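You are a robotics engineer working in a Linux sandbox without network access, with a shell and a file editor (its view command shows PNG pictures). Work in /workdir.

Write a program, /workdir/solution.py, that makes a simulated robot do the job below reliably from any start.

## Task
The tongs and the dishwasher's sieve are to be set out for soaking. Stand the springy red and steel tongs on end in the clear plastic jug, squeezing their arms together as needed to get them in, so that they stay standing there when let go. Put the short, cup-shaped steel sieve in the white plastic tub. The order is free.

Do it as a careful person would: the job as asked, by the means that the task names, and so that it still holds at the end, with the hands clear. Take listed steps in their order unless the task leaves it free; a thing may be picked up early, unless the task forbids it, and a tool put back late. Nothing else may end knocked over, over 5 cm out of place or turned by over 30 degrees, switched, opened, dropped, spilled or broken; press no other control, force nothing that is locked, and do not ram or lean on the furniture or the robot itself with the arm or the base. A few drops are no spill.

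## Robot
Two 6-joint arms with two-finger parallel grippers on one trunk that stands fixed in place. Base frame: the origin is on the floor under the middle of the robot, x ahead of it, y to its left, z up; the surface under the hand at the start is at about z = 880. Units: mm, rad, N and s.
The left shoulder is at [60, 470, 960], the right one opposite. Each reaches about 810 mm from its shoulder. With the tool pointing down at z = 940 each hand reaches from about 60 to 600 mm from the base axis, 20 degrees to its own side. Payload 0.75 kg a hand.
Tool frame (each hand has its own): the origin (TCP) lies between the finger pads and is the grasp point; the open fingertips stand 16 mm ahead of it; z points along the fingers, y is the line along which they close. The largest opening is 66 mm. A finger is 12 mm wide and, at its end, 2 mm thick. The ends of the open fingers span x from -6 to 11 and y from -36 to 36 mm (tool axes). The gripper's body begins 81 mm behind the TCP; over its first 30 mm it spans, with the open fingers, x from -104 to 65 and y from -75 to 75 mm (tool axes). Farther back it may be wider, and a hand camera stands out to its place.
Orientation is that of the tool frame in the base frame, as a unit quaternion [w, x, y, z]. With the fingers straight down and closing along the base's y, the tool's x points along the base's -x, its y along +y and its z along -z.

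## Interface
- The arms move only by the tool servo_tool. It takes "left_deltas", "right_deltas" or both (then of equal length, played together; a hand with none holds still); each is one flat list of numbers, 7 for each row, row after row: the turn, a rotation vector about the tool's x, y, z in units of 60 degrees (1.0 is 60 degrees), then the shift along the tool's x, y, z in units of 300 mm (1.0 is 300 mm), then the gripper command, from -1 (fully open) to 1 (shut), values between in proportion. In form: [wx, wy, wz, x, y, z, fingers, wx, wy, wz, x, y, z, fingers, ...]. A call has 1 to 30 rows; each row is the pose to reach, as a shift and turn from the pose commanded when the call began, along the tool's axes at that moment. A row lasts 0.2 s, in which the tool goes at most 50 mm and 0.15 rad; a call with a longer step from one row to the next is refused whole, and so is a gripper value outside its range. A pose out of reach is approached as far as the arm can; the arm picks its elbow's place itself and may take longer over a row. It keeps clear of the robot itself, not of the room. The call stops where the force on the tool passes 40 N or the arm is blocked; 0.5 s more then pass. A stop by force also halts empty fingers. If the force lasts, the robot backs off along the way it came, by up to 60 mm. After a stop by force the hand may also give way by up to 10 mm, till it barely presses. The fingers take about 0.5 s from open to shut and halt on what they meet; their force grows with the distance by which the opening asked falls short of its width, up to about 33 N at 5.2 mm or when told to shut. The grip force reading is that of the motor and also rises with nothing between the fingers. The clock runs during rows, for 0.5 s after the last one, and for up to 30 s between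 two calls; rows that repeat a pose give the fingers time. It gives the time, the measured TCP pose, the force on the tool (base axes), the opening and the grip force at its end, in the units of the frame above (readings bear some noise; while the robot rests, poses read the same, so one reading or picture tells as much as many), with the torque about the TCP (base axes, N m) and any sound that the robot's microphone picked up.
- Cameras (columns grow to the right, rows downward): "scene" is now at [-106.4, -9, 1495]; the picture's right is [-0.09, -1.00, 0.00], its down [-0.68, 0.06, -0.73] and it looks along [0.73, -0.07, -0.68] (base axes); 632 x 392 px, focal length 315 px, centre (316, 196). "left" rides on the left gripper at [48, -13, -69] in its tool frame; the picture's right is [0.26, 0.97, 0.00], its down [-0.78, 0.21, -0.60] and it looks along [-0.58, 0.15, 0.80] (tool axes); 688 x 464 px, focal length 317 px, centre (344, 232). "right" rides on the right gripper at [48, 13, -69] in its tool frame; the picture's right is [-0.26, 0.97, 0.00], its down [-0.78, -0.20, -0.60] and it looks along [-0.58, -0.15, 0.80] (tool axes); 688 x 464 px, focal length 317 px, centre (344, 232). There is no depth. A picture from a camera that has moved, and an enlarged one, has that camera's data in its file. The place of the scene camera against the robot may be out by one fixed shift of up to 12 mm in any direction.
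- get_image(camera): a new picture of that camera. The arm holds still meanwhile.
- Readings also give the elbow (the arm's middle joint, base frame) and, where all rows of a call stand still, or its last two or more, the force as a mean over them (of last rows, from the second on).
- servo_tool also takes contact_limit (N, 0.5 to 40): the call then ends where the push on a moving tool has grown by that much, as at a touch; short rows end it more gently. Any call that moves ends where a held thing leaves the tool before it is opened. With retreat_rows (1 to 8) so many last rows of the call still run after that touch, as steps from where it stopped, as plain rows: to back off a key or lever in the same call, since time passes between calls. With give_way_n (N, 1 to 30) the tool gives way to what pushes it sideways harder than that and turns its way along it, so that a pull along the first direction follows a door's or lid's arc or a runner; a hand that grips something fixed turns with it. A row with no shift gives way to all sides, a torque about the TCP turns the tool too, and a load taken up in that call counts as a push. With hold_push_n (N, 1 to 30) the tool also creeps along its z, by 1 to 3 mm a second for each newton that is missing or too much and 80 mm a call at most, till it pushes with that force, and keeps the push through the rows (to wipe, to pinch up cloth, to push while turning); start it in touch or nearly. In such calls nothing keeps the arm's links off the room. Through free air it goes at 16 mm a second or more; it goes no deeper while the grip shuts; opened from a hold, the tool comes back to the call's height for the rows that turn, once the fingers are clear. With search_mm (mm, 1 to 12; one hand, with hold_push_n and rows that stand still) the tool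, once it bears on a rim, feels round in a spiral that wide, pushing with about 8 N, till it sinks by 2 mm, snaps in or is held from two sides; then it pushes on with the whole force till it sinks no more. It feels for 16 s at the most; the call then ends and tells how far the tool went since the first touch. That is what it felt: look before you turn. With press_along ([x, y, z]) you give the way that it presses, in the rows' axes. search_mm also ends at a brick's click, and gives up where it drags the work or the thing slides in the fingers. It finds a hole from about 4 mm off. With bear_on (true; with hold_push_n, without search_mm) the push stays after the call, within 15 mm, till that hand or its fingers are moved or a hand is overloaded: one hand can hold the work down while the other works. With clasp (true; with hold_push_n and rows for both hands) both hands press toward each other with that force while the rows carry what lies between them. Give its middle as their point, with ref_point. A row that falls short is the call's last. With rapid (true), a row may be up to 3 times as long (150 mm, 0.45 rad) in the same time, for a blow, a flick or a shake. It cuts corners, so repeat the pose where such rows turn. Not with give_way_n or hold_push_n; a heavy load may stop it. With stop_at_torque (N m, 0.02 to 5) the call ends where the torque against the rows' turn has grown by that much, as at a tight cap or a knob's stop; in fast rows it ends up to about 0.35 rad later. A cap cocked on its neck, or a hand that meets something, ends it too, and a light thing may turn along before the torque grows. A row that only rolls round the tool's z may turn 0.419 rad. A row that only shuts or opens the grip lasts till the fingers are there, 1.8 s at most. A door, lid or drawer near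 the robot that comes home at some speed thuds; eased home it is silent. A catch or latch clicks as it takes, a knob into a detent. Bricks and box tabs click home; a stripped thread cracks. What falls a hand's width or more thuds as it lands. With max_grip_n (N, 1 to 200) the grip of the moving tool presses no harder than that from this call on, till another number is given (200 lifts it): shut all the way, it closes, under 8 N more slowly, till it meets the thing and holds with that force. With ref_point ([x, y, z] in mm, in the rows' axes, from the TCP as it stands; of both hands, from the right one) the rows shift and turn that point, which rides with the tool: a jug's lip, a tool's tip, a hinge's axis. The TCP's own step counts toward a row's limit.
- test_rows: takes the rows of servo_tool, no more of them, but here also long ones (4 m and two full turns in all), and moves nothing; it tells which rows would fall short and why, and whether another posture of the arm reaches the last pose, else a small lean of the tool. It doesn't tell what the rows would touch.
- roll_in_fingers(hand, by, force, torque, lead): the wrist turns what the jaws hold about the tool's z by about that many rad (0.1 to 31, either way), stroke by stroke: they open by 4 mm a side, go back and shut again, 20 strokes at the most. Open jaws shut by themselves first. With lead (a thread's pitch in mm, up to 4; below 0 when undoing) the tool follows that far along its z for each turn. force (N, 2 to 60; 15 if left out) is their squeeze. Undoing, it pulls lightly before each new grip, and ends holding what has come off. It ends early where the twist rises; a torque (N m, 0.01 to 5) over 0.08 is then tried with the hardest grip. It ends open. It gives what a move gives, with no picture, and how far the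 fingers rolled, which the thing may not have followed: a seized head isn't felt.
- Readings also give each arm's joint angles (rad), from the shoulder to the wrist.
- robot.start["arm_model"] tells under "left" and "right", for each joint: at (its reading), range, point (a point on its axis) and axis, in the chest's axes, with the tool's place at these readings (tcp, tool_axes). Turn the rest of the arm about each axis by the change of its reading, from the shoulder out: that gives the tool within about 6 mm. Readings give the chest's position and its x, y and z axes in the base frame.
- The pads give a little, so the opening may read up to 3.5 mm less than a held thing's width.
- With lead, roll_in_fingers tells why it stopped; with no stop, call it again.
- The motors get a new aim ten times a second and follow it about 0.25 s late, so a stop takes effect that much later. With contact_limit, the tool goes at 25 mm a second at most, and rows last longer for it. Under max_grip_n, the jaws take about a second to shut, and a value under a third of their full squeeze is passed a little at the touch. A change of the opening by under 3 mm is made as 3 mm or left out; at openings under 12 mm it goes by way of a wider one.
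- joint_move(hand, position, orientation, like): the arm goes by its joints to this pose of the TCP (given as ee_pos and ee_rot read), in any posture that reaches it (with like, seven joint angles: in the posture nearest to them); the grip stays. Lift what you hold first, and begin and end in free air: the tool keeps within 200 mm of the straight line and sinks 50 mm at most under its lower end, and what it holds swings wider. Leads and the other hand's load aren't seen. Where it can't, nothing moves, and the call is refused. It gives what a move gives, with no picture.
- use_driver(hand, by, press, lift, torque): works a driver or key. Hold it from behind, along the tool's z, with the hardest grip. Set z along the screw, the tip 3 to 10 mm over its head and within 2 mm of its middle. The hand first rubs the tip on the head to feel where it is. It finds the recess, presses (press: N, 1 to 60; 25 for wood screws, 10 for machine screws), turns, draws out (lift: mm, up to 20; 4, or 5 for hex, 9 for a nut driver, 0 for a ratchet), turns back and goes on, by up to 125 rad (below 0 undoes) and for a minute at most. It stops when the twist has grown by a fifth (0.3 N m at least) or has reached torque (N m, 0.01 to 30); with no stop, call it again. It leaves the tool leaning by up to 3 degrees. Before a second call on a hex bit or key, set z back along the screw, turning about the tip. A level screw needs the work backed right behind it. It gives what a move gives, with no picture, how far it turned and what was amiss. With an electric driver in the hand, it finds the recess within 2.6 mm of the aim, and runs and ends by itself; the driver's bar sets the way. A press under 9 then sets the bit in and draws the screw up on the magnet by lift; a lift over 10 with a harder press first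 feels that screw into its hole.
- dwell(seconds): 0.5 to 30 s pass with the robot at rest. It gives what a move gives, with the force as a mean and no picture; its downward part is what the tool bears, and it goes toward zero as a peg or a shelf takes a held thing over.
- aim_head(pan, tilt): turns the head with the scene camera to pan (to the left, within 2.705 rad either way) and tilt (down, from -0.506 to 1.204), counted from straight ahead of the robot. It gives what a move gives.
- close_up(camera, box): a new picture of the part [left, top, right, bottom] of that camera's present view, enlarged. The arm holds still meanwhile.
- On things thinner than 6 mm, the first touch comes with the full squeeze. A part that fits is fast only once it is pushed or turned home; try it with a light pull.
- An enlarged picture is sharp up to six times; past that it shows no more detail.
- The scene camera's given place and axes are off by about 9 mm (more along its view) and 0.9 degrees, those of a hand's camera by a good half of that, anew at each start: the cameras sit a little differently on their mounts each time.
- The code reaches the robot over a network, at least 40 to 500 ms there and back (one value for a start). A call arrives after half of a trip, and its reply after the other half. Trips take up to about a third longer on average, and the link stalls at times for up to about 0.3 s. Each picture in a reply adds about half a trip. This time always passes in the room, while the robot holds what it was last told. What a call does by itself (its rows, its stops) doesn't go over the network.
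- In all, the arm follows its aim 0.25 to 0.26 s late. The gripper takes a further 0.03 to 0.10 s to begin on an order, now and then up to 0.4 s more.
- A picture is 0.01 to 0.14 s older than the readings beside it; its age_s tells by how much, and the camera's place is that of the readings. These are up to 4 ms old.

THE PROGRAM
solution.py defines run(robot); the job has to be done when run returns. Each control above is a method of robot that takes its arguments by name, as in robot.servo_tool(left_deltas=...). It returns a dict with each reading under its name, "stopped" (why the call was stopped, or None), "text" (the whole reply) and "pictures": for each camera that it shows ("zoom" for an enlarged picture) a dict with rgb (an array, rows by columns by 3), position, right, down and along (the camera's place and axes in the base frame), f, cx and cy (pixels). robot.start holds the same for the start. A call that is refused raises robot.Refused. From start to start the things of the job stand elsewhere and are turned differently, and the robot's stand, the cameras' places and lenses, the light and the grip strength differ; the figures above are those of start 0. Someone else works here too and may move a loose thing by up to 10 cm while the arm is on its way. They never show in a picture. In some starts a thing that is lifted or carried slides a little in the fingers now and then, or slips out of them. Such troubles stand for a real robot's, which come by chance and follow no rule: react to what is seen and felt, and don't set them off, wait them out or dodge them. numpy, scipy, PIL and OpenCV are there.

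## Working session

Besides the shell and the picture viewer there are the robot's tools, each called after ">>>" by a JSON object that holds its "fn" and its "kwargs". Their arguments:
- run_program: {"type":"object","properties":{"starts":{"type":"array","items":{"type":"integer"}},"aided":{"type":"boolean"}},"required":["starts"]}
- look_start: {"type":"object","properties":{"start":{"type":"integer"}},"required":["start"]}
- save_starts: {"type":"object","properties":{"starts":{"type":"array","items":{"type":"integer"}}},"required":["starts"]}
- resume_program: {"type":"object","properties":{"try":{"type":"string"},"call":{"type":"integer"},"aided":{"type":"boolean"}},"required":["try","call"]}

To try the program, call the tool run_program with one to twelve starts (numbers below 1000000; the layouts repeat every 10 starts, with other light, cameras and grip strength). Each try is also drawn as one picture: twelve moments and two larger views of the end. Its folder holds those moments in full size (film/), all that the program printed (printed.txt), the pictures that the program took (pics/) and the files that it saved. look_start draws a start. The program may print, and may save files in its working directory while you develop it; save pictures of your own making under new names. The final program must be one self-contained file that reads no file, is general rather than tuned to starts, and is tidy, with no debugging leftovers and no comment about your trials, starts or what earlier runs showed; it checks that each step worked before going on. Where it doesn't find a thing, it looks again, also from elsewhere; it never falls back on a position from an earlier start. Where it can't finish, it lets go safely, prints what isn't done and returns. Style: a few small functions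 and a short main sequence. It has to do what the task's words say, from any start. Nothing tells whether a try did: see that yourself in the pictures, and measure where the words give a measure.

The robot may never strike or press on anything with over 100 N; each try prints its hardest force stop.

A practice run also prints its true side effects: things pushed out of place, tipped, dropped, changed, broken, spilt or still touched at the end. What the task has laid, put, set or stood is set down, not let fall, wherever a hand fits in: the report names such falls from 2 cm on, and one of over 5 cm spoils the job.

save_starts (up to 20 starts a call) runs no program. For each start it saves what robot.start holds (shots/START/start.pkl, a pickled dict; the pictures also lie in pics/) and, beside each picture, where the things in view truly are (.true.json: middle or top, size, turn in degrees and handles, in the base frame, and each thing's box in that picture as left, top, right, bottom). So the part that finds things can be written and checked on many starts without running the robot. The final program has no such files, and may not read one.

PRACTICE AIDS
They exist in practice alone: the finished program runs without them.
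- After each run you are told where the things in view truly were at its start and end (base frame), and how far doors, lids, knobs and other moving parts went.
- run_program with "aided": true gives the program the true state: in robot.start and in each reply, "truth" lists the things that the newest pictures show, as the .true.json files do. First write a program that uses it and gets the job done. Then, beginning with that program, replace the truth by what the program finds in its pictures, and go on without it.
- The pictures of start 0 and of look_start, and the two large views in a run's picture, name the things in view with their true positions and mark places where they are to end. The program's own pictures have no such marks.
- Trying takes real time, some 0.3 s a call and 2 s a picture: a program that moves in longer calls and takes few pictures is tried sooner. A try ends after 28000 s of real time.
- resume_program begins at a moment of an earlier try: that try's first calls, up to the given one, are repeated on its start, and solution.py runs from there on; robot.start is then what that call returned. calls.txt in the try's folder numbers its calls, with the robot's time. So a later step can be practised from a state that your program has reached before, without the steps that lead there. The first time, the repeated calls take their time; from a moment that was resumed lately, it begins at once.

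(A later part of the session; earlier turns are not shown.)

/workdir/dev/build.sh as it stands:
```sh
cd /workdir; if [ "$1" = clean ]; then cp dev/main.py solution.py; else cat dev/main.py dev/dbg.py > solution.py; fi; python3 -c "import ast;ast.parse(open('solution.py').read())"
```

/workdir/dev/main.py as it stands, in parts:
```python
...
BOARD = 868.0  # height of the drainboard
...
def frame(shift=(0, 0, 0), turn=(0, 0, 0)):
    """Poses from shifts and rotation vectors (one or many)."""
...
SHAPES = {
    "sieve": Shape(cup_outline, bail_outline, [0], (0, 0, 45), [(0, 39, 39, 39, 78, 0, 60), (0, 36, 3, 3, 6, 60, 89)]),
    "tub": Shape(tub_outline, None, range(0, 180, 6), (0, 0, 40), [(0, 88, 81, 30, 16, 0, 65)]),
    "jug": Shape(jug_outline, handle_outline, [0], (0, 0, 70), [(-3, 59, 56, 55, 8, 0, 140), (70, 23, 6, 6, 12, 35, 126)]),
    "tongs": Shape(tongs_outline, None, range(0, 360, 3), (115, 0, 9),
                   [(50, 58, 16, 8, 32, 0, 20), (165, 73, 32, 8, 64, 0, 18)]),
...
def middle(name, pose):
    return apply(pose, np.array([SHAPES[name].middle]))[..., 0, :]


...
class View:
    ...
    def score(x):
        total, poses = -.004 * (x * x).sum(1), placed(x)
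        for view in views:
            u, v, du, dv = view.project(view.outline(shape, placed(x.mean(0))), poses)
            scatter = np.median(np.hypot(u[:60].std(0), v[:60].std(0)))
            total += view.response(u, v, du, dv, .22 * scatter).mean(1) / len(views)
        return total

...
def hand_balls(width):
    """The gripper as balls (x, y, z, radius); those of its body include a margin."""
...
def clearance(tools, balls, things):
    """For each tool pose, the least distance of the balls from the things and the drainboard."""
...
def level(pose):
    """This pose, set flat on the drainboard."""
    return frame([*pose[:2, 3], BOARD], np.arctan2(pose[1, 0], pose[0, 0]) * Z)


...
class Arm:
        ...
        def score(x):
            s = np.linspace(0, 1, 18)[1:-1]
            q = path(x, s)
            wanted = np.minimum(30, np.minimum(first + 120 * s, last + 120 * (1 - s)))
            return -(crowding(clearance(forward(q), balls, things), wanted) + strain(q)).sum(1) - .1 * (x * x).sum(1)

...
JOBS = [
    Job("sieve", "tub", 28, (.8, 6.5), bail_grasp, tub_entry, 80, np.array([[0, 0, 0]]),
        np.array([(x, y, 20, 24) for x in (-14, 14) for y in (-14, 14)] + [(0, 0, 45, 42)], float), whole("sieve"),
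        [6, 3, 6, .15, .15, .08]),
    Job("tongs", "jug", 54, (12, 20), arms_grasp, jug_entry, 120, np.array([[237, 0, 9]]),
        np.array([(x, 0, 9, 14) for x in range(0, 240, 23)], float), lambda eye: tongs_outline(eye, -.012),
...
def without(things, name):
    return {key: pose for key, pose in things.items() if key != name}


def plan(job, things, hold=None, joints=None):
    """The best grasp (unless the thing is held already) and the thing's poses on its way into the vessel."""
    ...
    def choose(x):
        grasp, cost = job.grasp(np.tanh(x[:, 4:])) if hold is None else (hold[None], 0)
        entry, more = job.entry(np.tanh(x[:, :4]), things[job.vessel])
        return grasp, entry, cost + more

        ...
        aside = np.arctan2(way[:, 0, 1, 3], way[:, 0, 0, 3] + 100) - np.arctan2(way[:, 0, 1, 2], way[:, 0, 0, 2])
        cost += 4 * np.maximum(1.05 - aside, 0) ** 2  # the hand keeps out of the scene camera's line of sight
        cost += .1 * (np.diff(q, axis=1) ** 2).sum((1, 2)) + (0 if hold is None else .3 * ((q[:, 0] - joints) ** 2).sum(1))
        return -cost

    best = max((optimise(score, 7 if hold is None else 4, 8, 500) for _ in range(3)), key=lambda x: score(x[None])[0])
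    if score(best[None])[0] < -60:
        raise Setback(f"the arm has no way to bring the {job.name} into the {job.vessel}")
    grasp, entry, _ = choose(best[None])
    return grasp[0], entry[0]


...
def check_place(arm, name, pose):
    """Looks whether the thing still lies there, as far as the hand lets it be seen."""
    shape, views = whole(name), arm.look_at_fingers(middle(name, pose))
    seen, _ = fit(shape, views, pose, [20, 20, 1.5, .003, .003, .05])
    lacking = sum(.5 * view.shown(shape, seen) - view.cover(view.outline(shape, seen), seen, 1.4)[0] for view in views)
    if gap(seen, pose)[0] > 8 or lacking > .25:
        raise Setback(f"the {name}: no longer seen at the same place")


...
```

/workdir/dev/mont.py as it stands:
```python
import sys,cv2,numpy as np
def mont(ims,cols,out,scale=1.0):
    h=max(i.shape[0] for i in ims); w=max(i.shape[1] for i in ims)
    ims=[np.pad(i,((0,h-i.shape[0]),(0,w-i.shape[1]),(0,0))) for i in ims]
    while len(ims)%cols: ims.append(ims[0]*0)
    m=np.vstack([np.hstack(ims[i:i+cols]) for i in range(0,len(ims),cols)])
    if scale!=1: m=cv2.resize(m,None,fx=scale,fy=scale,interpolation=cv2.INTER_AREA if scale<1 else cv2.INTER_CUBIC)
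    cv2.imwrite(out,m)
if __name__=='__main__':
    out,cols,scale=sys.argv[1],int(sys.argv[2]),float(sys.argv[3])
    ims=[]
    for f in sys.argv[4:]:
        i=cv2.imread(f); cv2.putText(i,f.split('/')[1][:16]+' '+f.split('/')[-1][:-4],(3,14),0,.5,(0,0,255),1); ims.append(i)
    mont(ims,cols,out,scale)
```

View /workdir/dev/a.png

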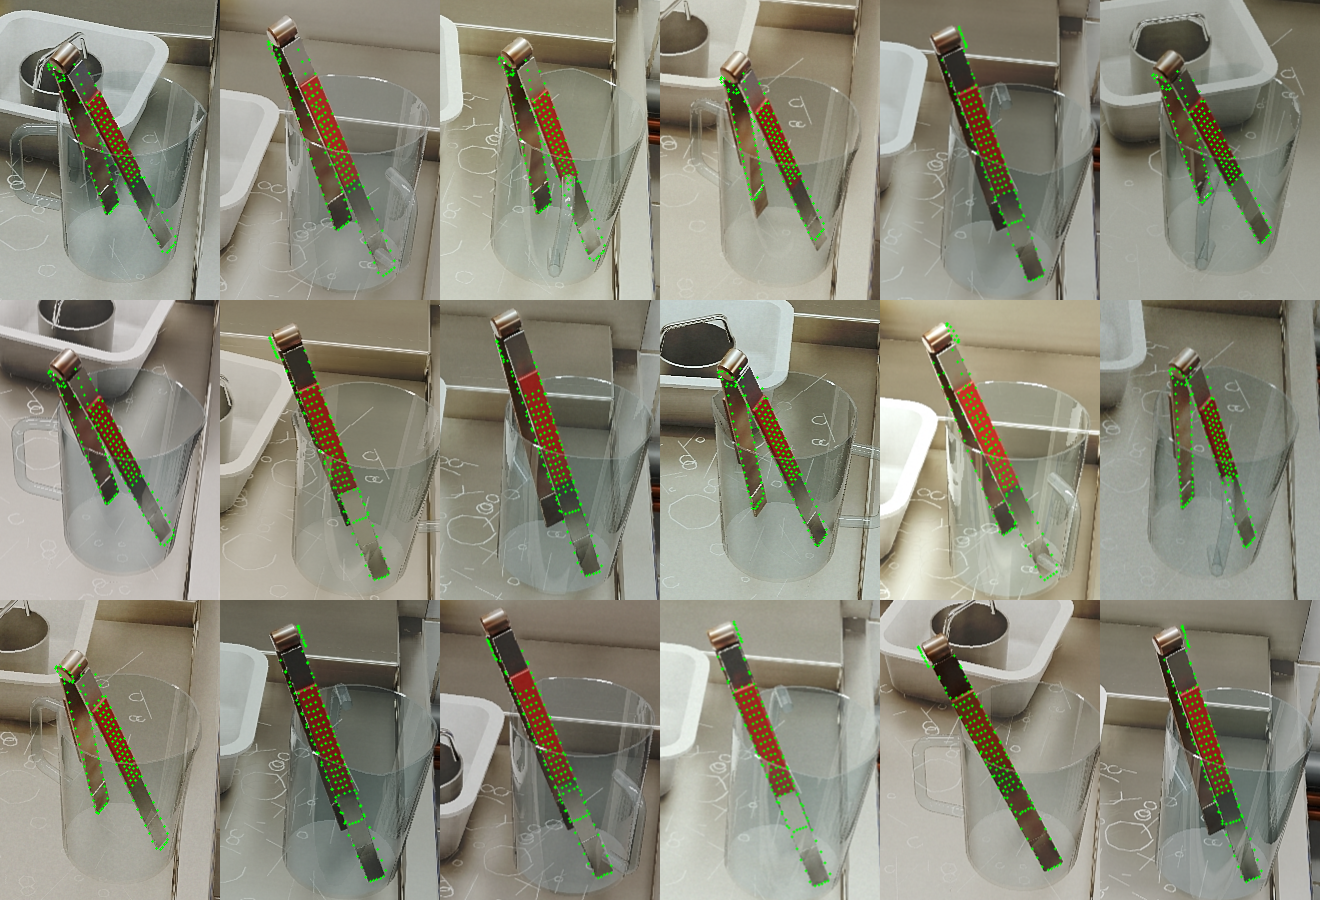

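```bash
cd /workdir/dev; cat > t_lay.py <<'E'
import sys,re
src=open('main.py').read().replace("    grasp, entry, _ = choose(best[None])\n    return grasp[0], entry[0]","    grasp, entry, _ = choose(best[None])\n    return grasp[0], entry[0], -score(best[None])[0]")
exec(src)
r=np.random.default_rng(int(sys.argv[1])); np.set_printoptions(precision=0,suppress=True)
def P(x,y,yaw): return frame([x,y,BOARD],np.radians(yaw)*Z)
n=0;C=[]
while n<50:
    sh=r.choice([0,0,50,100,100,150])
    t=dict(jug=P(r.uniform(430,720),sh+r.uniform(-55,60),r.uniform(0,360)),tub=P(r.uniform(560,735),sh+r.uniform(0,135),r.uniform(0,180)),
       sieve=P(r.uniform(410,620),sh+r.uniform(-50,150),r.uniform(0,360)),tongs=P(r.uniform(335,430),sh+r.uniform(0,100),r.uniform(-105,-75))@frame([-114.5,13.5,0]))
    ok=True
    for a in t:
        pts=np.vstack([np.vstack(SHAPES[a].body(np.array([0,1,900.])))]+([np.vstack(SHAPES[a].extra(np.array([0,1,900.])))] if SHAPES[a].extra else []))[:,:3]
        for z in (20,60):
            pts[:,2]=z
            if clearance(t[a][None],np.c_[pts,np.zeros(len(pts))],without(t,a))[0]<12: ok=False
    if not ok: continue
    n+=1
    for job in JOBS:
        try: g,way,c=plan(job,t)
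        except Setback: c=99
        C.append(c)
        if c>15:
            room=clearance(np.array([t[job.name]@g,way[-1]@g]),hand_balls(job.opening),without(t,job.name)) if c<99 else ''
            print(job.name,round(c),room,'sh',sh,{k:middle(k,v)[:2] for k,v in t.items()}.__repr__().replace('array','').replace('.',''),flush=True)
        if job.name=='sieve': t['sieve']=level(t['tub'])
print(np.percentile(C[::2],[50,75,90]),np.percentile(C[1::2],[50,75,90]))
E
(OMP_NUM_THREADS=1 python3 t_lay.py 1 > /tmp/l1 2>&1 &  OMP_NUM_THREADS=1 python3 t_lay.py 2 > /tmp/l2 2>&1; wait); cat /tmp/l1 /tmp/l2
```

```text
sieve 99  sh 100 {'jug': ([489, 132]), 'tub': ([731, 127]), 'sieve': ([589,  59]), 'tongs': ([373, 141])}
sieve 27 [57. -1.] sh 0 {'jug': ([543,   9]), 'tub': ([735,   0]), 'sieve': ([557, 140]), 'tongs': ([366,  39])}
[1. 3. 5.] [1. 1. 1.]
[1. 1. 2.] [1. 1. 1.]
```

```bash
cd /workdir; sed -i 's/if gap(seen, pose)\[0\] > 8 or lacking/if gap(seen, pose)[0] > 10 or lacking/' dev/main.py; sh dev/build.sh
```

```text
(no output)
```

>>> {"fn": "run_program", "kwargs": {"starts": [57,30,318,266,284,296,207,217,10,254,316], "aided": true}}

```text
start 57: the program ran to its end; ended at 204 s after 115 calls; force stops 0; side effects: none; picture: runs/021_start57/film.png
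truly, at the start (base frame, mm): serving tongs middle [404.0, 198.0, 877.0], turned -92.0 degrees; dosing jug middle [539.0, 58.0, 938.0], turned 170.0 degrees; tank sieve middle [511.0, 215.0, 912.0], turned 64.0 degrees; food tub middle [719.0, 186.0, 900.0], turned 178.0 degrees; tongs' arm middle [438.0, 198.0, 876.0], turned to -0.0 degrees (shut 0.0, open 15.0); fork drawer middle [396.0, -557.0, 737.0], slid to 0.0 (shut 0.0, open 368.0)
truly, at the end (base frame, mm): serving tongs middle [556.0, 85.0, 989.0], turned -59.0 degrees; dosing jug middle [539.0, 58.0, 938.0], turned 170.0 degrees; tank sieve middle [713.0, 186.0, 916.0], turned 115.0 degrees; food tub middle [719.0, 186.0, 900.0], turned 178.0 degrees; fork drawer middle [396.0, -557.0, 737.0], slid to 0.0 (shut 0.0, open 368.0)
truly, parts that move: tongs' arm turns from 0 (shut) to 15 (open) degrees: -0 at the start, -0 to 15 on the way, 0.2 at the end; fork drawer slides from 0 (shut) to 368 (open) mm: 0 at the start, 0 to 0 on the way, 0 at the end; spray gun turns from -35 (shut) to 35 (open) degrees: 0 at the start, 0 to 0 on the way, 0 at the end; swivel spout turns from -50 (shut) to 4 (open) degrees: 0 at the start, 0 to 0 on the way, 0 at the end; spray hose turns from -40 (shut) to 40 (open) degrees: 0 at the start, 0 to 0 on the way, 0 at the end; cold tap head turns from 0 (shut) to 90 (open) degrees: 0 at the start, 0 to 0 on the way, 0 at the end

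start 30: the program ran to its end; ended at 242 s after 160 calls; force stops 0; side effects: none; picture: runs/021_start30/film.png
truly, at the start (base frame, mm): serving tongs middle [336.0, 150.0, 877.0], turned -90.0 degrees; dosing jug middle [654.0, 56.0, 938.0], turned -144.0 degrees; tank sieve middle [441.0, 100.0, 912.0], turned 70.0 degrees; food tub middle [719.0, 227.0, 900.0], turned 177.0 degrees; tongs' arm middle [370.0, 150.0, 876.0], turned to -0.0 degrees (shut 0.0, open 15.0); fork drawer middle [396.0, -557.0, 737.0], slid to 0.0 (shut 0.0, open 368.0)
truly, at the end (base frame, mm): serving tongs middle [661.0, 96.0, 990.0], turned -48.0 degrees; dosing jug middle [654.0, 56.0, 938.0], turned -144.0 degrees; tank sieve middle [712.0, 227.0, 916.0], turned 113.0 degrees; food tub middle [719.0, 227.0, 900.0], turned 177.0 degrees; fork drawer middle [396.0, -557.0, 737.0], slid to 0.0 (shut 0.0, open 368.0)
truly, parts that move: tongs' arm turns from 0 (shut) to 15 (open) degrees: -0 at the start, -0 to 15 on the way, 0 at the end; fork drawer slides from 0 (shut) to 368 (open) mm: 0 at the start, 0 to 0 on the way, 0 at the end; spray gun turns from -35 (shut) to 35 (open) degrees: 0 at the start, 0 to 0 on the way, 0 at the end; swivel spout turns from -50 (shut) to 4 (open) degrees: 0 at the start, 0 to 0 on the way, 0 at the end; spray hose turns from -40 (shut) to 40 (open) degrees: 0 at the start, 0 to 0 on the way, 0 at the end; cold tap head turns from 0 (shut) to 90 (open) degrees: 0 at the start, 0 to 0 on the way, 0 at the end
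the hand camera does not find the sieve where expected

start 318: the program ran to its end; ended at 340 s after 177 calls; force stops 0; side effects: none; picture: runs/021_start318/film.png
truly, at the start (base frame, mm): serving tongs middle [336.0, 50.0, 877.0], turned -90.0 degrees; dosing jug middle [650.0, -43.0, 938.0], turned 32.0 degrees; tank sieve middle [448.0, 42.0, 912.0], turned 177.0 degrees; food tub middle [719.0, 134.0, 900.0], turned 0.0 degrees; tongs' arm middle [370.0, 50.0, 876.0], turned to -0.0 degrees (shut 0.0, open 15.0)
truly, at the end (base frame, mm): serving tongs middle [632.0, -24.0, 988.0], turned -61.0 degrees; dosing jug middle [650.0, -43.0, 938.0], turned 32.0 degrees; tank sieve middle [717.0, 142.0, 916.0], turned -178.0 degrees; food tub middle [719.0, 134.0, 900.0], turned 0.0 degrees; spray gun trigger middle [745.0, 427.0, 1181.0], turned to -0.0 degrees (shut 0.0, open 7.0); spray gun middle [745.0, 397.0, 1162.0], turned to 0.0 degrees (shut -35.0, open 35.0)
truly, parts that move: tongs' arm turns from 0 (shut) to 15 (open) degrees: -0 at the start, -0 to 15 on the way, 1.1 at the end; spray gun trigger turns from 0 (shut) to 7 (open) degrees: -0 at the start, -0 to -0 on the way, -0 at the end; spray gun turns from -35 (shut) to 35 (open) degrees: 0 at the start, 0 to 0 on the way, 0 at the end; swivel spout turns from -50 (shut) to 4 (open) degrees: 0 at the start, 0 to 0 on the way, 0 at the end; cold tap head turns from 0 (shut) to 90 (open) degrees: 0 at the start, 0 to 0 on the way, 0 at the end; spout valve turns from 0 (shut) to 90 (open) degrees: 90 at the start, 90 to 90 on the way, 90 at the end; spray hose turns from -40 (shut) to 40 (open) degrees: 0 at the start, 0 to 0 on the way, 0 at the end
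the tongs turned in the fingers
the arm has no way to bring the tongs into the jug
the arm has no way to bring the tongs into the jug
the arm has no way to bring the tongs into the jug

start 266: the program ran to its end; ended at 210 s after 119 calls; force stops 0; side effects: none; picture: runs/021_start266/film.png
truly, at the start (base frame, mm): serving tongs middle [336.0, 50.0, 877.0], turned -90.0 degrees; dosing jug middle [560.0, -54.0, 938.0], turned -90.0 degrees; tank sieve middle [427.0, 21.0, 912.0], turned 53.0 degrees; food tub middle [667.0, 119.0, 900.0], turned -13.0 degrees; tongs' arm middle [370.0, 50.0, 876.0], turned to -0.0 degrees (shut 0.0, open 15.0)
truly, at the end (base frame, mm): serving tongs middle [551.0, -8.0, 988.0], turned -47.0 degrees; dosing jug middle [560.0, -55.0, 938.0], turned -90.0 degrees; tank sieve middle [674.0, 119.0, 916.0], turned 114.0 degrees; food tub middle [667.0, 119.0, 900.0], turned -13.0 degrees
truly, parts that move: tongs' arm turns from 0 (shut) to 15 (open) degrees: -0 at the start, -0 to 15 on the way, 1.4 at the end; spray gun trigger turns from 0 (shut) to 7 (open) degrees: -0 at the start, -0 to -0 on the way, -0 at the end; spray gun turns from -35 (shut) to 35 (open) degrees: 0 at the start, 0 to 0 on the way, 0 at the end; swivel spout turns from -50 (shut) to 4 (open) degrees: 0 at the start, 0 to 0 on the way, 0 at the end; cold tap head turns from 0 (shut) to 90 (open) degrees: 0 at the start, 0 to 0 on the way, 0 at the end; spout valve turns from 0 (shut) to 90 (open) degrees: 90 at the start, 90 to 90 on the way, 90 at the end; spray hose turns from -40 (shut) to 40 (open) degrees: 0 at the start, 0 to 0 on the way, 0 at the end

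start 284: the program ran to its end; ended at 204 s after 123 calls; force stops 0; side effects: none; picture: runs/021_start284/film.png
truly, at the start (base frame, mm): serving tongs middle [336.0, 100.0, 877.0], turned -90.0 degrees; dosing jug middle [451.0, 48.0, 938.0], turned 174.0 degrees; tank sieve middle [477.0, 196.0, 912.0], turned -89.0 degrees; food tub middle [648.0, 115.0, 900.0], turned 114.0 degrees; tongs' arm middle [370.0, 100.0, 876.0], turned to -0.0 degrees (shut 0.0, open 15.0)
truly, at the end (base frame, mm): serving tongs middle [452.0, 72.0, 989.0], turned -33.0 degrees; dosing jug middle [452.0, 48.0, 938.0], turned 174.0 degrees; tank sieve middle [646.0, 118.0, 916.0], turned -65.0 degrees; food tub middle [648.0, 115.0, 900.0], turned 114.0 degrees; spray gun middle [745.0, 447.0, 1162.0], turned to 0.0 degrees (shut -35.0, open 35.0); tongs' arm middle [434.0, 44.0, 989.0], turned to 0.4 degrees (shut 0.0, open 15.0); spray gun trigger middle [745.0, 477.0, 1181.0], turned to -0.0 degrees (shut 0.0, open 7.0); swivel spout middle [746.0, 530.0, 1167.0], turned to 0.0 degrees (shut -50.0, open 4.0)
truly, parts that move: tongs' arm turns from 0 (shut) to 15 (open) degrees: -0 at the start, -0 to 15 on the way, 0.4 at the end; spray gun turns from -35 (shut) to 35 (open) degrees: 0 at the start, 0 to 0 on the way, 0 at the end; spray gun trigger turns from 0 (shut) to 7 (open) degrees: -0 at the start, -0 to -0 on the way, -0 at the end; spout valve turns from 0 (shut) to 90 (open) degrees: 90 at the start, 90 to 90 on the way, 90 at the end; cold tap head turns from 0 (shut) to 90 (open) degrees: 0 at the start, 0 to 0 on the way, 0 at the end; swivel spout turns from -50 (shut) to 4 (open) degrees: 0 at the start, 0 to 0 on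 the way, 0 at the end

start 296: the program ran to its end; ended at 286 s after 156 calls; force stops 0; side effects: dosing jug was pushed out of place; picture: runs/021_start296/film.png
truly, at the start (base frame, mm): serving tongs middle [336.0, 50.0, 877.0], turned -90.0 degrees; dosing jug middle [560.0, -54.0, 938.0], turned -90.0 degrees; tank sieve middle [427.0, 21.0, 912.0], turned 53.0 degrees; food tub middle [667.0, 119.0, 900.0], turned -13.0 degrees; tongs' arm middle [370.0, 50.0, 876.0], turned to -0.0 degrees (shut 0.0, open 15.0)
truly, at the end (base frame, mm): serving tongs middle [414.0, -3.0, 989.0], turned -54.0 degrees; dosing jug middle [438.0, -44.0, 938.0], turned -29.0 degrees; tank sieve middle [674.0, 121.0, 916.0], turned 103.0 degrees; food tub middle [667.0, 119.0, 900.0], turned -13.0 degrees; spray gun middle [745.0, 397.0, 1162.0], turned to 0.0 degrees (shut -35.0, open 35.0); spray gun trigger middle [745.0, 427.0, 1181.0], turned to -0.0 degrees (shut 0.0, open 7.0)
truly, parts that move: tongs' arm turns from 0 (shut) to 15 (open) degrees: -0 at the start, -0 to 15 on the way, 0.1 at the end; spray gun turns from -35 (shut) to 35 (open) degrees: 0 at the start, 0 to 0 on the way, 0 at the end; swivel spout turns from -50 (shut) to 4 (open) degrees: 0 at the start, 0 to 0 on the way, 0 at the end; spray gun trigger turns from 0 (shut) to 7 (open) degrees: -0 at the start, -0 to -0 on the way, -0 at the end; cold tap head turns from 0 (shut) to 90 (open) degrees: 0 at the start, 0 to 0 on the way, 0 at the end; spout valve turns from 0 (shut) to 90 (open) degrees: 90 at the start, 90 to 90 on the way, 90 at the end; spray hose turns from -40 (shut) to 40 (open) degrees: 0 at the start, 0 to 0 on the way, 0 at the end
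the sieve turned in the fingers
the tongs turned in the fingers
the tongs turned in the fingers
the jug has moved

start 207: the program ran to its end; ended at 209 s after 131 calls; force stops 0; side effects: none; picture: runs/021_start207/film.png
truly, at the start (base frame, mm): serving tongs middle [404.0, 198.0, 877.0], turned -92.0 degrees; dosing jug middle [539.0, 58.0, 938.0], turned 170.0 degrees; tank sieve middle [511.0, 215.0, 912.0], turned 64.0 degrees; food tub middle [719.0, 186.0, 900.0], turned 178.0 degrees; tongs' arm middle [438.0, 198.0, 876.0], turned to -0.0 degrees (shut 0.0, open 15.0); fork drawer middle [396.0, -557.0, 737.0], slid to 0.0 (shut 0.0, open 368.0)
truly, at the end (base frame, mm): serving tongs middle [513.0, 128.0, 989.0], turned -52.0 degrees; dosing jug middle [502.0, 103.0, 938.0], turned 170.0 degrees; tank sieve middle [714.0, 188.0, 916.0], turned 117.0 degrees; food tub middle [719.0, 186.0, 900.0], turned 178.0 degrees; tongs' arm middle [487.0, 108.0, 989.0], turned to 0.7 degrees (shut 0.0, open 15.0); fork drawer middle [396.0, -557.0, 737.0], slid to 0.0 (shut 0.0, open 368.0); spray gun middle [745.0, 497.0, 1162.0], turned to 0.0 degrees (shut -35.0, open 35.0)
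truly, parts that move: tongs' arm turns from 0 (shut) to 15 (open) degrees: -0 at the start, -0 to 15 on the way, 0.7 at the end; fork drawer slides from 0 (shut) to 368 (open) mm: 0 at the start, 0 to 0 on the way, 0 at the end; spray gun turns from -35 (shut) to 35 (open) degrees: 0 at the start, 0 to 0 on the way, 0 at the end; swivel spout turns from -50 (shut) to 4 (open) degrees: 0 at the start, 0 to 0 on the way, 0 at the end; spout valve turns from 0 (shut) to 90 (open) degrees: 90 at the start, 90 to 90 on the way, 90 at the end; spray hose turns from -40 (shut) to 40 (open) degrees: 0 at the start, 0 to 0 on the way, 0 at the end; cold tap head turns from 0 (shut) to 90 (open) degrees: 0 at the start, 0 to 0 on the way, 0 at the end

start 217: the program ran to its end; ended at 199 s after 115 calls; force stops 0; side effects: none; picture: runs/021_start217/film.png
truly, at the start (base frame, mm): serving tongs middle [404.0, 198.0, 877.0], turned -92.0 degrees; dosing jug middle [539.0, 58.0, 938.0], turned 170.0 degrees; tank sieve middle [511.0, 215.0, 912.0], turned 64.0 degrees; food tub middle [719.0, 186.0, 900.0], turned 178.0 degrees; tongs' arm middle [438.0, 198.0, 876.0], turned to -0.0 degrees (shut 0.0, open 15.0); fork drawer middle [396.0, -557.0, 737.0], slid to 0.0 (shut 0.0, open 368.0)
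truly, at the end (base frame, mm): serving tongs middle [556.0, 85.0, 989.0], turned -60.0 degrees; dosing jug middle [539.0, 58.0, 938.0], turned 170.0 degrees; tank sieve middle [715.0, 185.0, 916.0], turned 2.0 degrees; food tub middle [719.0, 186.0, 900.0], turned 178.0 degrees; fork drawer middle [396.0, -557.0, 737.0], slid to 0.0 (shut 0.0, open 368.0); spray gun middle [745.0, 497.0, 1162.0], turned to 0.0 degrees (shut -35.0, open 35.0)
truly, parts that move: tongs' arm turns from 0 (shut) to 15 (open) degrees: -0 at the start, -0 to 15 on the way, 0.5 at the end; fork drawer slides from 0 (shut) to 368 (open) mm: 0 at the start, 0 to 0 on the way, 0 at the end; spray gun turns from -35 (shut) to 35 (open) degrees: 0 at the start, 0 to 0 on the way, 0 at the end; spout valve turns from 0 (shut) to 90 (open) degrees: 90 at the start, 90 to 90 on the way, 90 at the end; spray hose turns from -40 (shut) to 40 (open) degrees: 0 at the start, 0 to 0 on the way, 0 at the end; cold tap head turns from 0 (shut) to 90 (open) degrees: 0 at the start, 0 to 0 on the way, 0 at the end

start 10: the program ran to its end; ended at 284 s after 160 calls; force stops 0; side effects: none; picture: runs/021_start10/film.png
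truly, at the start (base frame, mm): serving tongs middle [336.0, 150.0, 877.0], turned -90.0 degrees; dosing jug middle [654.0, 56.0, 938.0], turned -144.0 degrees; tank sieve middle [441.0, 100.0, 912.0], turned 70.0 degrees; food tub middle [719.0, 227.0, 900.0], turned 177.0 degrees; tongs' arm middle [370.0, 150.0, 876.0], turned to -0.0 degrees (shut 0.0, open 15.0); fork drawer middle [396.0, -557.0, 737.0], slid to 0.0 (shut 0.0, open 368.0)
truly, at the end (base frame, mm): serving tongs middle [661.0, 95.0, 989.0], turned -49.0 degrees; dosing jug middle [654.0, 56.0, 938.0], turned -144.0 degrees; tank sieve middle [714.0, 223.0, 916.0], turned 115.0 degrees; food tub middle [719.0, 227.0, 900.0], turned 177.0 degrees; fork drawer middle [396.0, -557.0, 737.0], slid to 0.0 (shut 0.0, open 368.0)
truly, parts that move: tongs' arm turns from 0 (shut) to 15 (open) degrees: -0 at the start, -0 to 15 on the way, 0.7 at the end; fork drawer slides from 0 (shut) to 368 (open) mm: 0 at the start, 0 to 0 on the way, 0 at the end; spray gun turns from -35 (shut) to 35 (open) degrees: 0 at the start, 0 to 0 on the way, 0 at the end; swivel spout turns from -50 (shut) to 4 (open) degrees: 0 at the start, 0 to 0 on the way, 0 at the end; hot tap head turns from 0 (shut) to 90 (open) degrees: 0 at the start, 0 to 0 on the way, 0 at the end; spray hose turns from -40 (shut) to 40 (open) degrees: 0 at the start, 0 to 0 on the way, 0 at the end; cold tap head turns from 0 (shut) to 90 (open) degrees: 0 at the start, 0 to 0 on the way, 0 at the end; spray gun trigger turns from 0 (shut) to 7 (open) degrees: -0 at the start, -0 to -0 on the way, -0 at the end
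the hand camera does not find the sieve where expected

start 254: the program ran to its end; ended at 257 s after 129 calls; force stops 0; side effects: none; picture: runs/021_start254/film.png
truly, at the start (base frame, mm): serving tongs middle [336.0, 100.0, 877.0], turned -90.0 degrees; dosing jug middle [451.0, 48.0, 938.0], turned 174.0 degrees; tank sieve middle [477.0, 196.0, 912.0], turned -89.0 degrees; food tub middle [648.0, 115.0, 900.0], turned 114.0 degrees; tongs' arm middle [370.0, 100.0, 876.0], turned to -0.0 degrees (shut 0.0, open 15.0)
truly, at the end (base frame, mm): serving tongs middle [453.0, 71.0, 989.0], turned -36.0 degrees; dosing jug middle [451.0, 47.0, 938.0], turned 174.0 degrees; tank sieve middle [643.0, 115.0, 916.0], turned -59.0 degrees; food tub middle [648.0, 115.0, 900.0], turned 114.0 degrees; spray gun middle [745.0, 447.0, 1162.0], turned to 0.0 degrees (shut -35.0, open 35.0); tongs' arm middle [433.0, 44.0, 989.0], turned to 0.0 degrees (shut 0.0, open 15.0); spray gun trigger middle [745.0, 477.0, 1181.0], turned to -0.0 degrees (shut 0.0, open 7.0); swivel spout middle [746.0, 530.0, 1167.0], turned to 0.0 degrees (shut -50.0, open 4.0)
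truly, parts that move: tongs' arm turns from 0 (shut) to 15 (open) degrees: -0 at the start, -0 to 15 on the way, 0 at the end; spray gun turns from -35 (shut) to 35 (open) degrees: 0 at the start, 0 to 0 on the way, 0 at the end; spray gun trigger turns from 0 (shut) to 7 (open) degrees: -0 at the start, -0 to -0 on the way, -0 at the end; swivel spout turns from -50 (shut) to 4 (open) degrees: 0 at the start, 0 to 0 on the way, 0 at the end; cold tap head turns from 0 (shut) to 90 (open) degrees: 0 at the start, 0 to 0 on the way, 0 at the end
the hand camera does not find the sieve where expected

start 316: the program ran to its end; ended at 248 s after 116 calls; force stops 0; side effects: none; picture: runs/021_start316/film.png
truly, at the start (base frame, mm): serving tongs middle [336.0, 50.0, 877.0], turned -90.0 degrees; dosing jug middle [560.0, -54.0, 938.0], turned -90.0 degrees; tank sieve middle [427.0, 21.0, 912.0], turned 53.0 degrees; food tub middle [667.0, 119.0, 900.0], turned -13.0 degrees; tongs' arm middle [370.0, 50.0, 876.0], turned to -0.0 degrees (shut 0.0, open 15.0)
truly, at the end (base frame, mm): serving tongs middle [560.0, -2.0, 989.0], turned -68.0 degrees; dosing jug middle [560.0, -54.0, 938.0], turned -90.0 degrees; tank sieve middle [672.0, 120.0, 916.0], turned 107.0 degrees; food tub middle [667.0, 119.0, 900.0], turned -13.0 degrees; spray gun trigger middle [745.0, 427.0, 1181.0], turned to -0.0 degrees (shut 0.0, open 7.0); spray gun middle [745.0, 397.0, 1162.0], turned to 0.0 degrees (shut -35.0, open 35.0)
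truly, parts that move: tongs' arm turns from 0 (shut) to 15 (open) degrees: -0 at the start, -0 to 15 on the way, -0 at the end; spray gun turns from -35 (shut) to 35 (open) degrees: 0 at the start, 0 to 0 on the way, 0 at the end; spray gun trigger turns from 0 (shut) to 7 (open) degrees: -0 at the start, -0 to -0 on the way, -0 at the end; swivel spout turns from -50 (shut) to 4 (open) degrees: 0 at the start, 0 to 0 on the way, 0 at the end; spray hose turns from -40 (shut) to 40 (open) degrees: 0 at the start, 0 to 0 on the way, 0 at the end; cold tap head turns from 0 (shut) to 90 (open) degrees: 0 at the start, 0 to 0 on the way, 0 at the end
```

```bash
cd /workdir; grep -v '^\[[0-9]*\] \(adjust\|PLACE\)' runs/021_start296/log.txt | awk -F'[][]' '$2>=168 && $2<=252' | cut -c1-140 | sed 's/ w 1[0-9.]* gf.*//; s/moved \[[^]]*\]//; s/  */ /g'
```

```text
[175] truth serving tongs [453.0, 18.0, 1122.0] -82.0 80 [1040.0, 1204.0]
[182] truth serving tongs [514.0, 5.0, 1143.0] -50.0 128 [1039.0, 1247.0]
[182] travel calls 93-94 miss [-2. 1.1 4. ] 0.3deg at [ 481. 36.6 1192.6]
[182] fit#93 check_hold q=0.30 [0.04, 0.56] turn [-0.1 0.5 1. ] at [ 466.8 48.2 1243.4]
[182] fit#95 check_hold2 q=0.53 [0.39, 0.68] turn [ 1.3 16.1 1.3] at [ 453.3 59.4 1226.8]
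[182] fit#97 check_hold2 q=0.53 [0.39, 0.67] turn [ 1.3 16.1 1.3] at [ 453.3 59.4 1226.8]
[182] fit#99 check_hold2 q=0.53 [0.39, 0.68] turn [ 1.3 16.2 1.3] at [ 453.3 59.4 1226.8]
[182] HOLD tongs tool in thing [49.6 -0.7 2.2] change [ 1.3 16.2 1.3] thing mid [ 514.6 6.7 1144.6] tilt 139
[182] fit#101 confirm_jug q=0.91 at [561.1 -30.9 867. ]
[185] straight calls 98-98 miss [-0.2 -0.2 -1.2] 0.0deg at [ 480.8 36.3 1191.4]
[185] fit#102 check_hold q=0.52 [0.38, 0.67] turn [ 0.2 -0. 0. ] at [ 453.2 58.7 1225.5]
[185] fit#104 check_hold2 q=0.52 [0.38, 0.67] turn [ 0.4 -0.1 0. ] at [ 453.2 58.7 1225.8]
[185] fit#106 check_hold2 q=0.53 [0.38, 0.68] turn [ 0.3 0.2 -0. ] at [ 452.5 58.8 1223.8]
[185] fit#108 check_hold2 q=0.53 [0.38, 0.67] turn [ 0.3 0.2 -0. ] at [ 452.5 58.9 1223.8]
[185] HOLD tongs tool in thing [49.2 -1. 2.3] change [ 0.2 -0. 0. ] thing mid [ 514.5 6. 1143.3] tilt 139
[190] truth serving tongs [496.0, 19.0, 1124.0] -61.0 112 [1005.0, 1243.0]
[190] travel calls 101-101 miss [-1.5 -0.7 -0.8] 0.6deg at [ 476.6 43.6 1185. ]
[190] fit#110 check_hold q=0.33 [0.07, 0.59] turn [ 0.1 -0.5 -0.1] at [ 451.9 63.4 1222.5]
[190] fit#112 check_hold2 q=0.45 [0.33, 0.58] turn [-0.7 -3.6 1. ] at [ 456.1 65. 1222.4]
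[190] fit#114 check_hold2 q=0.45 [0.34, 0.57] turn [-0.7 -3.6 1. ] at [ 456.1 65. 1222.3]
[190] fit#116 check_hold2 q=0.45 [0.33, 0.57] turn [-0.6 -3.6 1. ] at [ 456.1 65. 1222.4]
[190] HOLD tongs tool in thing [49.2 -1. 2.3] change [-0. 0. 0.] thing mid [ 502.1 18.6 1129.4] tilt 128
[190] fit#118 confirm_jug q=0.87 at [560.8 -30.9 867.2]
[195] truth serving tongs [512.0, 5.0, 1057.0] -68.0 105 [934.0, 1180.0]
[195] truth dosing jug [558.0, -47.0, 938.0] -84.0 0 [868.0, 1008.0]
[195] straight calls 105-105 miss [-1.6 -0.7 -0.5] 0.3deg at [ 498.9 24. 1123.3]
[195] fit#119 check_hold q=0.31 [0.03, 0.6] turn [-0.1 -0.6 0.9] at [ 479.8 43.6 1161.4]
[195] fit#121 check_hold2 q=0.41 [0.24, 0.58] turn [ 0.1 -3.2 1. ] at [ 481.8 42.6 1161. ]
[195] fit#123 check_hold2 q=0.41 [0.24, 0.58] turn [ 0.1 -3.2 1. ] at [ 481.8 42.6 1161. ]
[195] fit#125 check_hold2 q=0.41 [0.24, 0.58] turn [ 0.1 -3.2 1. ] at [ 481.8 42.6 1161. ]
[195] HOLD tongs tool in thing [49.2 -1. 2.3] change [0. 0. 0.] thing mid [ 519.4 2.8 1064.1] tilt 121
[195] fit#127 confirm_jug q=0.86 at [557. -24.3 867.1]
[200] truth serving tongs [529.0, -9.0, 1000.0] -78.0 100 [876.0, 1124.0]
[200] straight calls 109-109 miss [-0.3 -0.6 0.9] 0.3deg at [ 521. 6.1 1067.8]
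[200] fit#128 check_hold q=0.29 [0.08, 0.51] turn [-0.1 -0.6 0.9] at [ 505.2 23.6 1110.7]
[200] fit#130 check_hold2 q=0.60 [0.61, 0.59] turn [ -0.8 -17.2 0.5] at [ 527. 9.7 1113.6]
[200] fit#132 check_hold2 q=0.60 [0.62, 0.58] turn [ -0.4 -17.2 0.5] at [ 526.8 9.5 1113.6]
[200] fit#134 check_hold2 q=0.43 [0.34, 0.52] turn [-0.3 -2.2 0.9] at [ 504.7 23.4 1107.4]
[200] HOLD tongs tool in thing [45.2 1.9 10.2] change [ -0.8 -17.2 0.5] thing mid [528.5 -3.9 999.1] tilt 99
[200] fit#136 confirm_jug q=0.89 at [556.5 -24.2 867.3]
[208] truth serving tongs [508.0, 18.0, 1052.0] -99.0 93 [928.0, 1177.0]
[208] truth dosing jug [541.0, -28.0, 938.0] -88.0 0 [868.0, 1008.0]
[208] straight calls 113-113 miss [-15.6 19.3 -93.3] 11.2deg at [ 505.3 25.4 1118.5]
[208] fit#137 check_hold q=0.52 [0.71, 0.34] turn [0.2 0.1 0.3] at [ 521.1 21.4 1163.2]
[208] fit#139 check_hold2 q=0.51 [0.46, 0.56] turn [-0.2 11.7 0.7] at [ 503.5 30.9 1159.4]
[208] fit#141 check_hold2 q=0.51 [0.46, 0.56] turn [-0.2 11.7 0.7] at [ 503.5 30.9 1159.4]
[208] fit#143 check_hold2 q=0.51 [0.46, 0.56] turn [-0.2 11.7 0.7] at [ 503.6 30.8 1159.5]
[208] HOLD tongs tool in thing [45.4 2.7 14.1] change [0.2 0.1 0.3] thing mid [ 507.6 23.9 1048.7] tilt 88
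[218] truth serving tongs [508.0, 9.0, 1136.0] -50.0 116 [1021.0, 1252.0]
[218] truth dosing jug [438.0, -43.0, 938.0] -28.0 0 [868.0, 1008.0]
[219] truth serving tongs [512.0, 9.0, 1143.0] -50.0 116 [1028.0, 1259.0]
[219] travel calls 116-117 miss [ 0.4 0.3 -3.2] 0.6deg at [ 488.2 30.9 1202.5]
[219] fit#145 check_hold q=0.56 [0.41, 0.7] turn [-0.1 -0.8 0.5] at [ 481.6 40.4 1248.8]
[219] fit#147 check_hold2 q=0.51 [0.45, 0.58] turn [ 0.1 -2.9 0.5] at [ 488.1 36.7 1250.7]
[219] fit#149 check_hold2 q=0.51 [0.45, 0.58] turn [-0. -3. 0.5] at [ 488.1 36.6 1250.6]
[219] fit#151 check_hold2 q=0.60 [0.47, 0.72] turn [ 0.1 -1. 0.8] at [ 484.6 38.4 1241.8]
[219] HOLD tongs tool in thing [46.8 2. 9.2] change [-0.1 -0.8 0.5] thing mid [ 510.9 13.7 1140.5] tilt 114
[219] fit#153 confirm_jug q=0.32 at [553.9 -23.6 867.2]
[219] fit#154 confirm_jug q=0.87 at [424.9 -30.1 865. ]
[219] fit#155 confirm_jug q=0.33 at [731.7 -42.7 866.3]
[219] fit#156 confirm_jug q=0.22 at [757.3 -48.4 866.9]
[225] straight calls 125-125 miss [0.9 0.1 0.4] 0.1deg at [ 489.1 31. 1202.9]
[225] fit#157 check_hold q=0.53 [0.37, 0.68] turn [-0.1 -0.2 0.2] at [ 482.1 40.9 1250.3]
[225] fit#159 check_hold2 q=0.50 [0.45, 0.55] turn [ 0.3 -2. -0.1] at [ 487.7 37.3 1252.2]
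[225] fit#161 check_hold2 q=0.50 [0.44, 0.55] turn [ 0.2 -2. -0.1] at [ 487.7 37.3 1252.3]
[225] fit#163 check_hold2 q=0.50 [0.45, 0.55] turn [ 0.2 -2. -0.1] at [ 487.7 37.3 1252.3]
[225] HOLD tongs tool in thing [48. 1.8 9.2] change [-0.1 -0.2 0.2] thing mid [ 511.1 13.9 1141.9] tilt 114
[231] truth serving tongs [390.0, 8.0, 1145.0] -57.0 119 [1032.0, 1258.0]
[231] travel calls 128-128 miss [-1.5 0.5 2.5] 0.4deg at [ 367.4 34. 1204.4]
[231] fit#165 check_hold q=0.70 [0.69, 0.72] turn [-0. -0. 1.] at [ 358.5 44.6 1250.9]
[231] fit#167 check_hold2 q=0.68 [0.66, 0.7] turn [ 0.2 -0.1 0.3] at [ 361.7 45. 1249.1]
[231] fit#169 check_hold2 q=0.68 [0.66, 0.7] turn [ 0.2 -0.1 0.4] at [ 361.7 45.1 1249.2]
[231] fit#171 check_hold2 q=0.68 [0.66, 0.7] turn [ 0.2 -0.1 0.3] at [ 361.7 45.1 1249.2]
[231] HOLD tongs tool in thing [47.7 -0.8 8.7] change [-0. -0. 1.] thing mid [ 385.6 9.8 1144.2] tilt 117
[231] fit#173 confirm_jug q=0.87 at [423.2 -30.1 866.9]
[237] truth serving tongs [401.0, 0.0, 1078.0] -58.0 113 [961.0, 1196.0]
[237] straight calls 132-132 miss [-2.4 0.4 3.8] 0.6deg at [ 381.1 20.7 1140.1]
[237] fit#174 check_hold q=0.56 [0.52, 0.6] turn [ 0.2 -0. 0.1] at [ 375.5 27.9 1188.9]
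[237] fit#176 check_hold2 q=0.54 [0.47, 0.6] turn [0.7 0.1 0.5] at [ 377.1 26.8 1183.4]
[237] fit#178 check_hold2 q=0.54 [0.48, 0.6] turn [1. 0. 0.4] at [ 377. 26.8 1183.5]
[237] fit#180 check_hold2 q=0.55 [0.48, 0.63] turn [ 0.3 -0. 0.2] at [ 376.9 26.3 1183.4]
[237] HOLD tongs tool in thing [48.8 -0.2 9.2] change [ 0.2 -0. 0.1] thing mid [ 396.3 1.7 1078.5] tilt 111
[237] fit#182 confirm_jug q=0.87 at [422.5 -30. 867.6]
[242] truth serving tongs [411.0, -8.0, 1007.0] -58.0 107 [886.0, 1127.0]
[242] straight calls 136-136 miss [-0.1 1.2 -4.4] 0.6deg at [ 394.4 7.5 1070.4]
[242] fit#183 check_hold q=0.46 [0.29, 0.64] turn [ 0.1 -0.1 -0.7] at [ 393.7 11.3 1120.1]
[242] fit#185 check_hold2 q=0.33 [0.07, 0.59] turn [ 0.4 13.8 0.1] at [ 382.6 20.7 1108.9]
[242] fit#187 check_hold2 q=0.30 [0.06, 0.55] turn [ 0.1 12.4 0.2] at [ 384.3 18.8 1111.1]
[242] fit#189 check_hold2 q=0.33 [0.08, 0.59] turn [ 0.4 13.8 0.1] at [ 382.6 20.7 1108.9]
[242] HOLD tongs tool in thing [48.8 -0.2 9.2] change [0. 0. 0.] thing mid [ 406.1 -5.9 1006.6] tilt 105
[242] fit#191 confirm_jug q=0.88 at [422.9 -30.1 867.4]
[246] truth serving tongs [414.0, -15.0, 993.0] -60.0 106 [872.0, 1114.0]
[246] straight calls 140-140 miss [-0.4 -0.7 5.3] 0.7deg at [ 398.4 0.4 1057.1]
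```

```bash
cd /workdir; python3 dev/mont.py dev/a.png 2 1 runs/021_start296/o93_* runs/021_start296/o94_* runs/021_start296/o95_* runs/021_start296/o96_* runs/021_start296/o112_* runs/021_start296/o113_*;  grep -v '^\[[0-9]*\] \(adjust\|PLACE\)' runs/021_start296/log.txt | awk -F'[][]' '$2>=158 && $2<=170' | cut -c1-140 | sed 's/moved \[[^]]*\]//; s/  */ /g'; grep adjust runs/021_start296/log.txt | tail -1
```

```text
[160] truth serving tongs [347.0, 50.0, 877.0] -85.0 0 [868.0, 886.0]
[160] STOP call 88 stopped in row 9 (left hand): the held thing left the tool; the commanded pose is now the measured one [-5.3, 4.0, -1.2] 
[161] truth serving tongs [349.0, 50.0, 877.0] -84.0 0 [868.0, 886.0]
[161] SOUND 89 ['heard: thud']
[161] grip calls 88-89 at [348.3 110.8 886.3] w 16.3 gf 30.5 F [-1.4, 2.1, 3.5]
[165] truth serving tongs [350.0, 60.0, 953.0] -81.0 38 [870.0, 1037.0]
[165] straight calls 90-90 miss [ 0.6 1.2 -1.2] 0.6deg at [348.9 111.9 998.3] w 16.0 gf 32.1 F [1.2, 0.2, -10.2]
[165] fit#85 check_hold q=0.10 [0.21, -0.02] turn [-0. 0.1 -0.3] at [346.4 172.7 977.4]
[165] fit#87 check_hold2 q=0.41 [0.41, 0.4] turn [ 0.4 31.2 1.6] at [ 347.5 163.2 1015.8]
[165] fit#89 check_hold2 q=0.41 [0.42, 0.4] turn [ 0.3 31.2 1.6] at [ 347.4 163.3 1015.8]
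[165] fit#91 check_hold2 q=0.48 [0.49, 0.48] turn [ 0.3 32.3 1. ] at [ 348. 163.7 1016.2]
[165] HOLD tongs tool in thing [53.2 -0.1 13. ] change [ 0.3 32.3 1. ] thing mid [350.1 62.2 961.4] tilt 33
[57] adjust [ 0.5  0.6 -0.7 -2.6  1.4 -5. ] [ 1.4 -1.6 -1.1] [-1.9 -0.7  5.7] {'tub': 76, 'fingers': 60}
```

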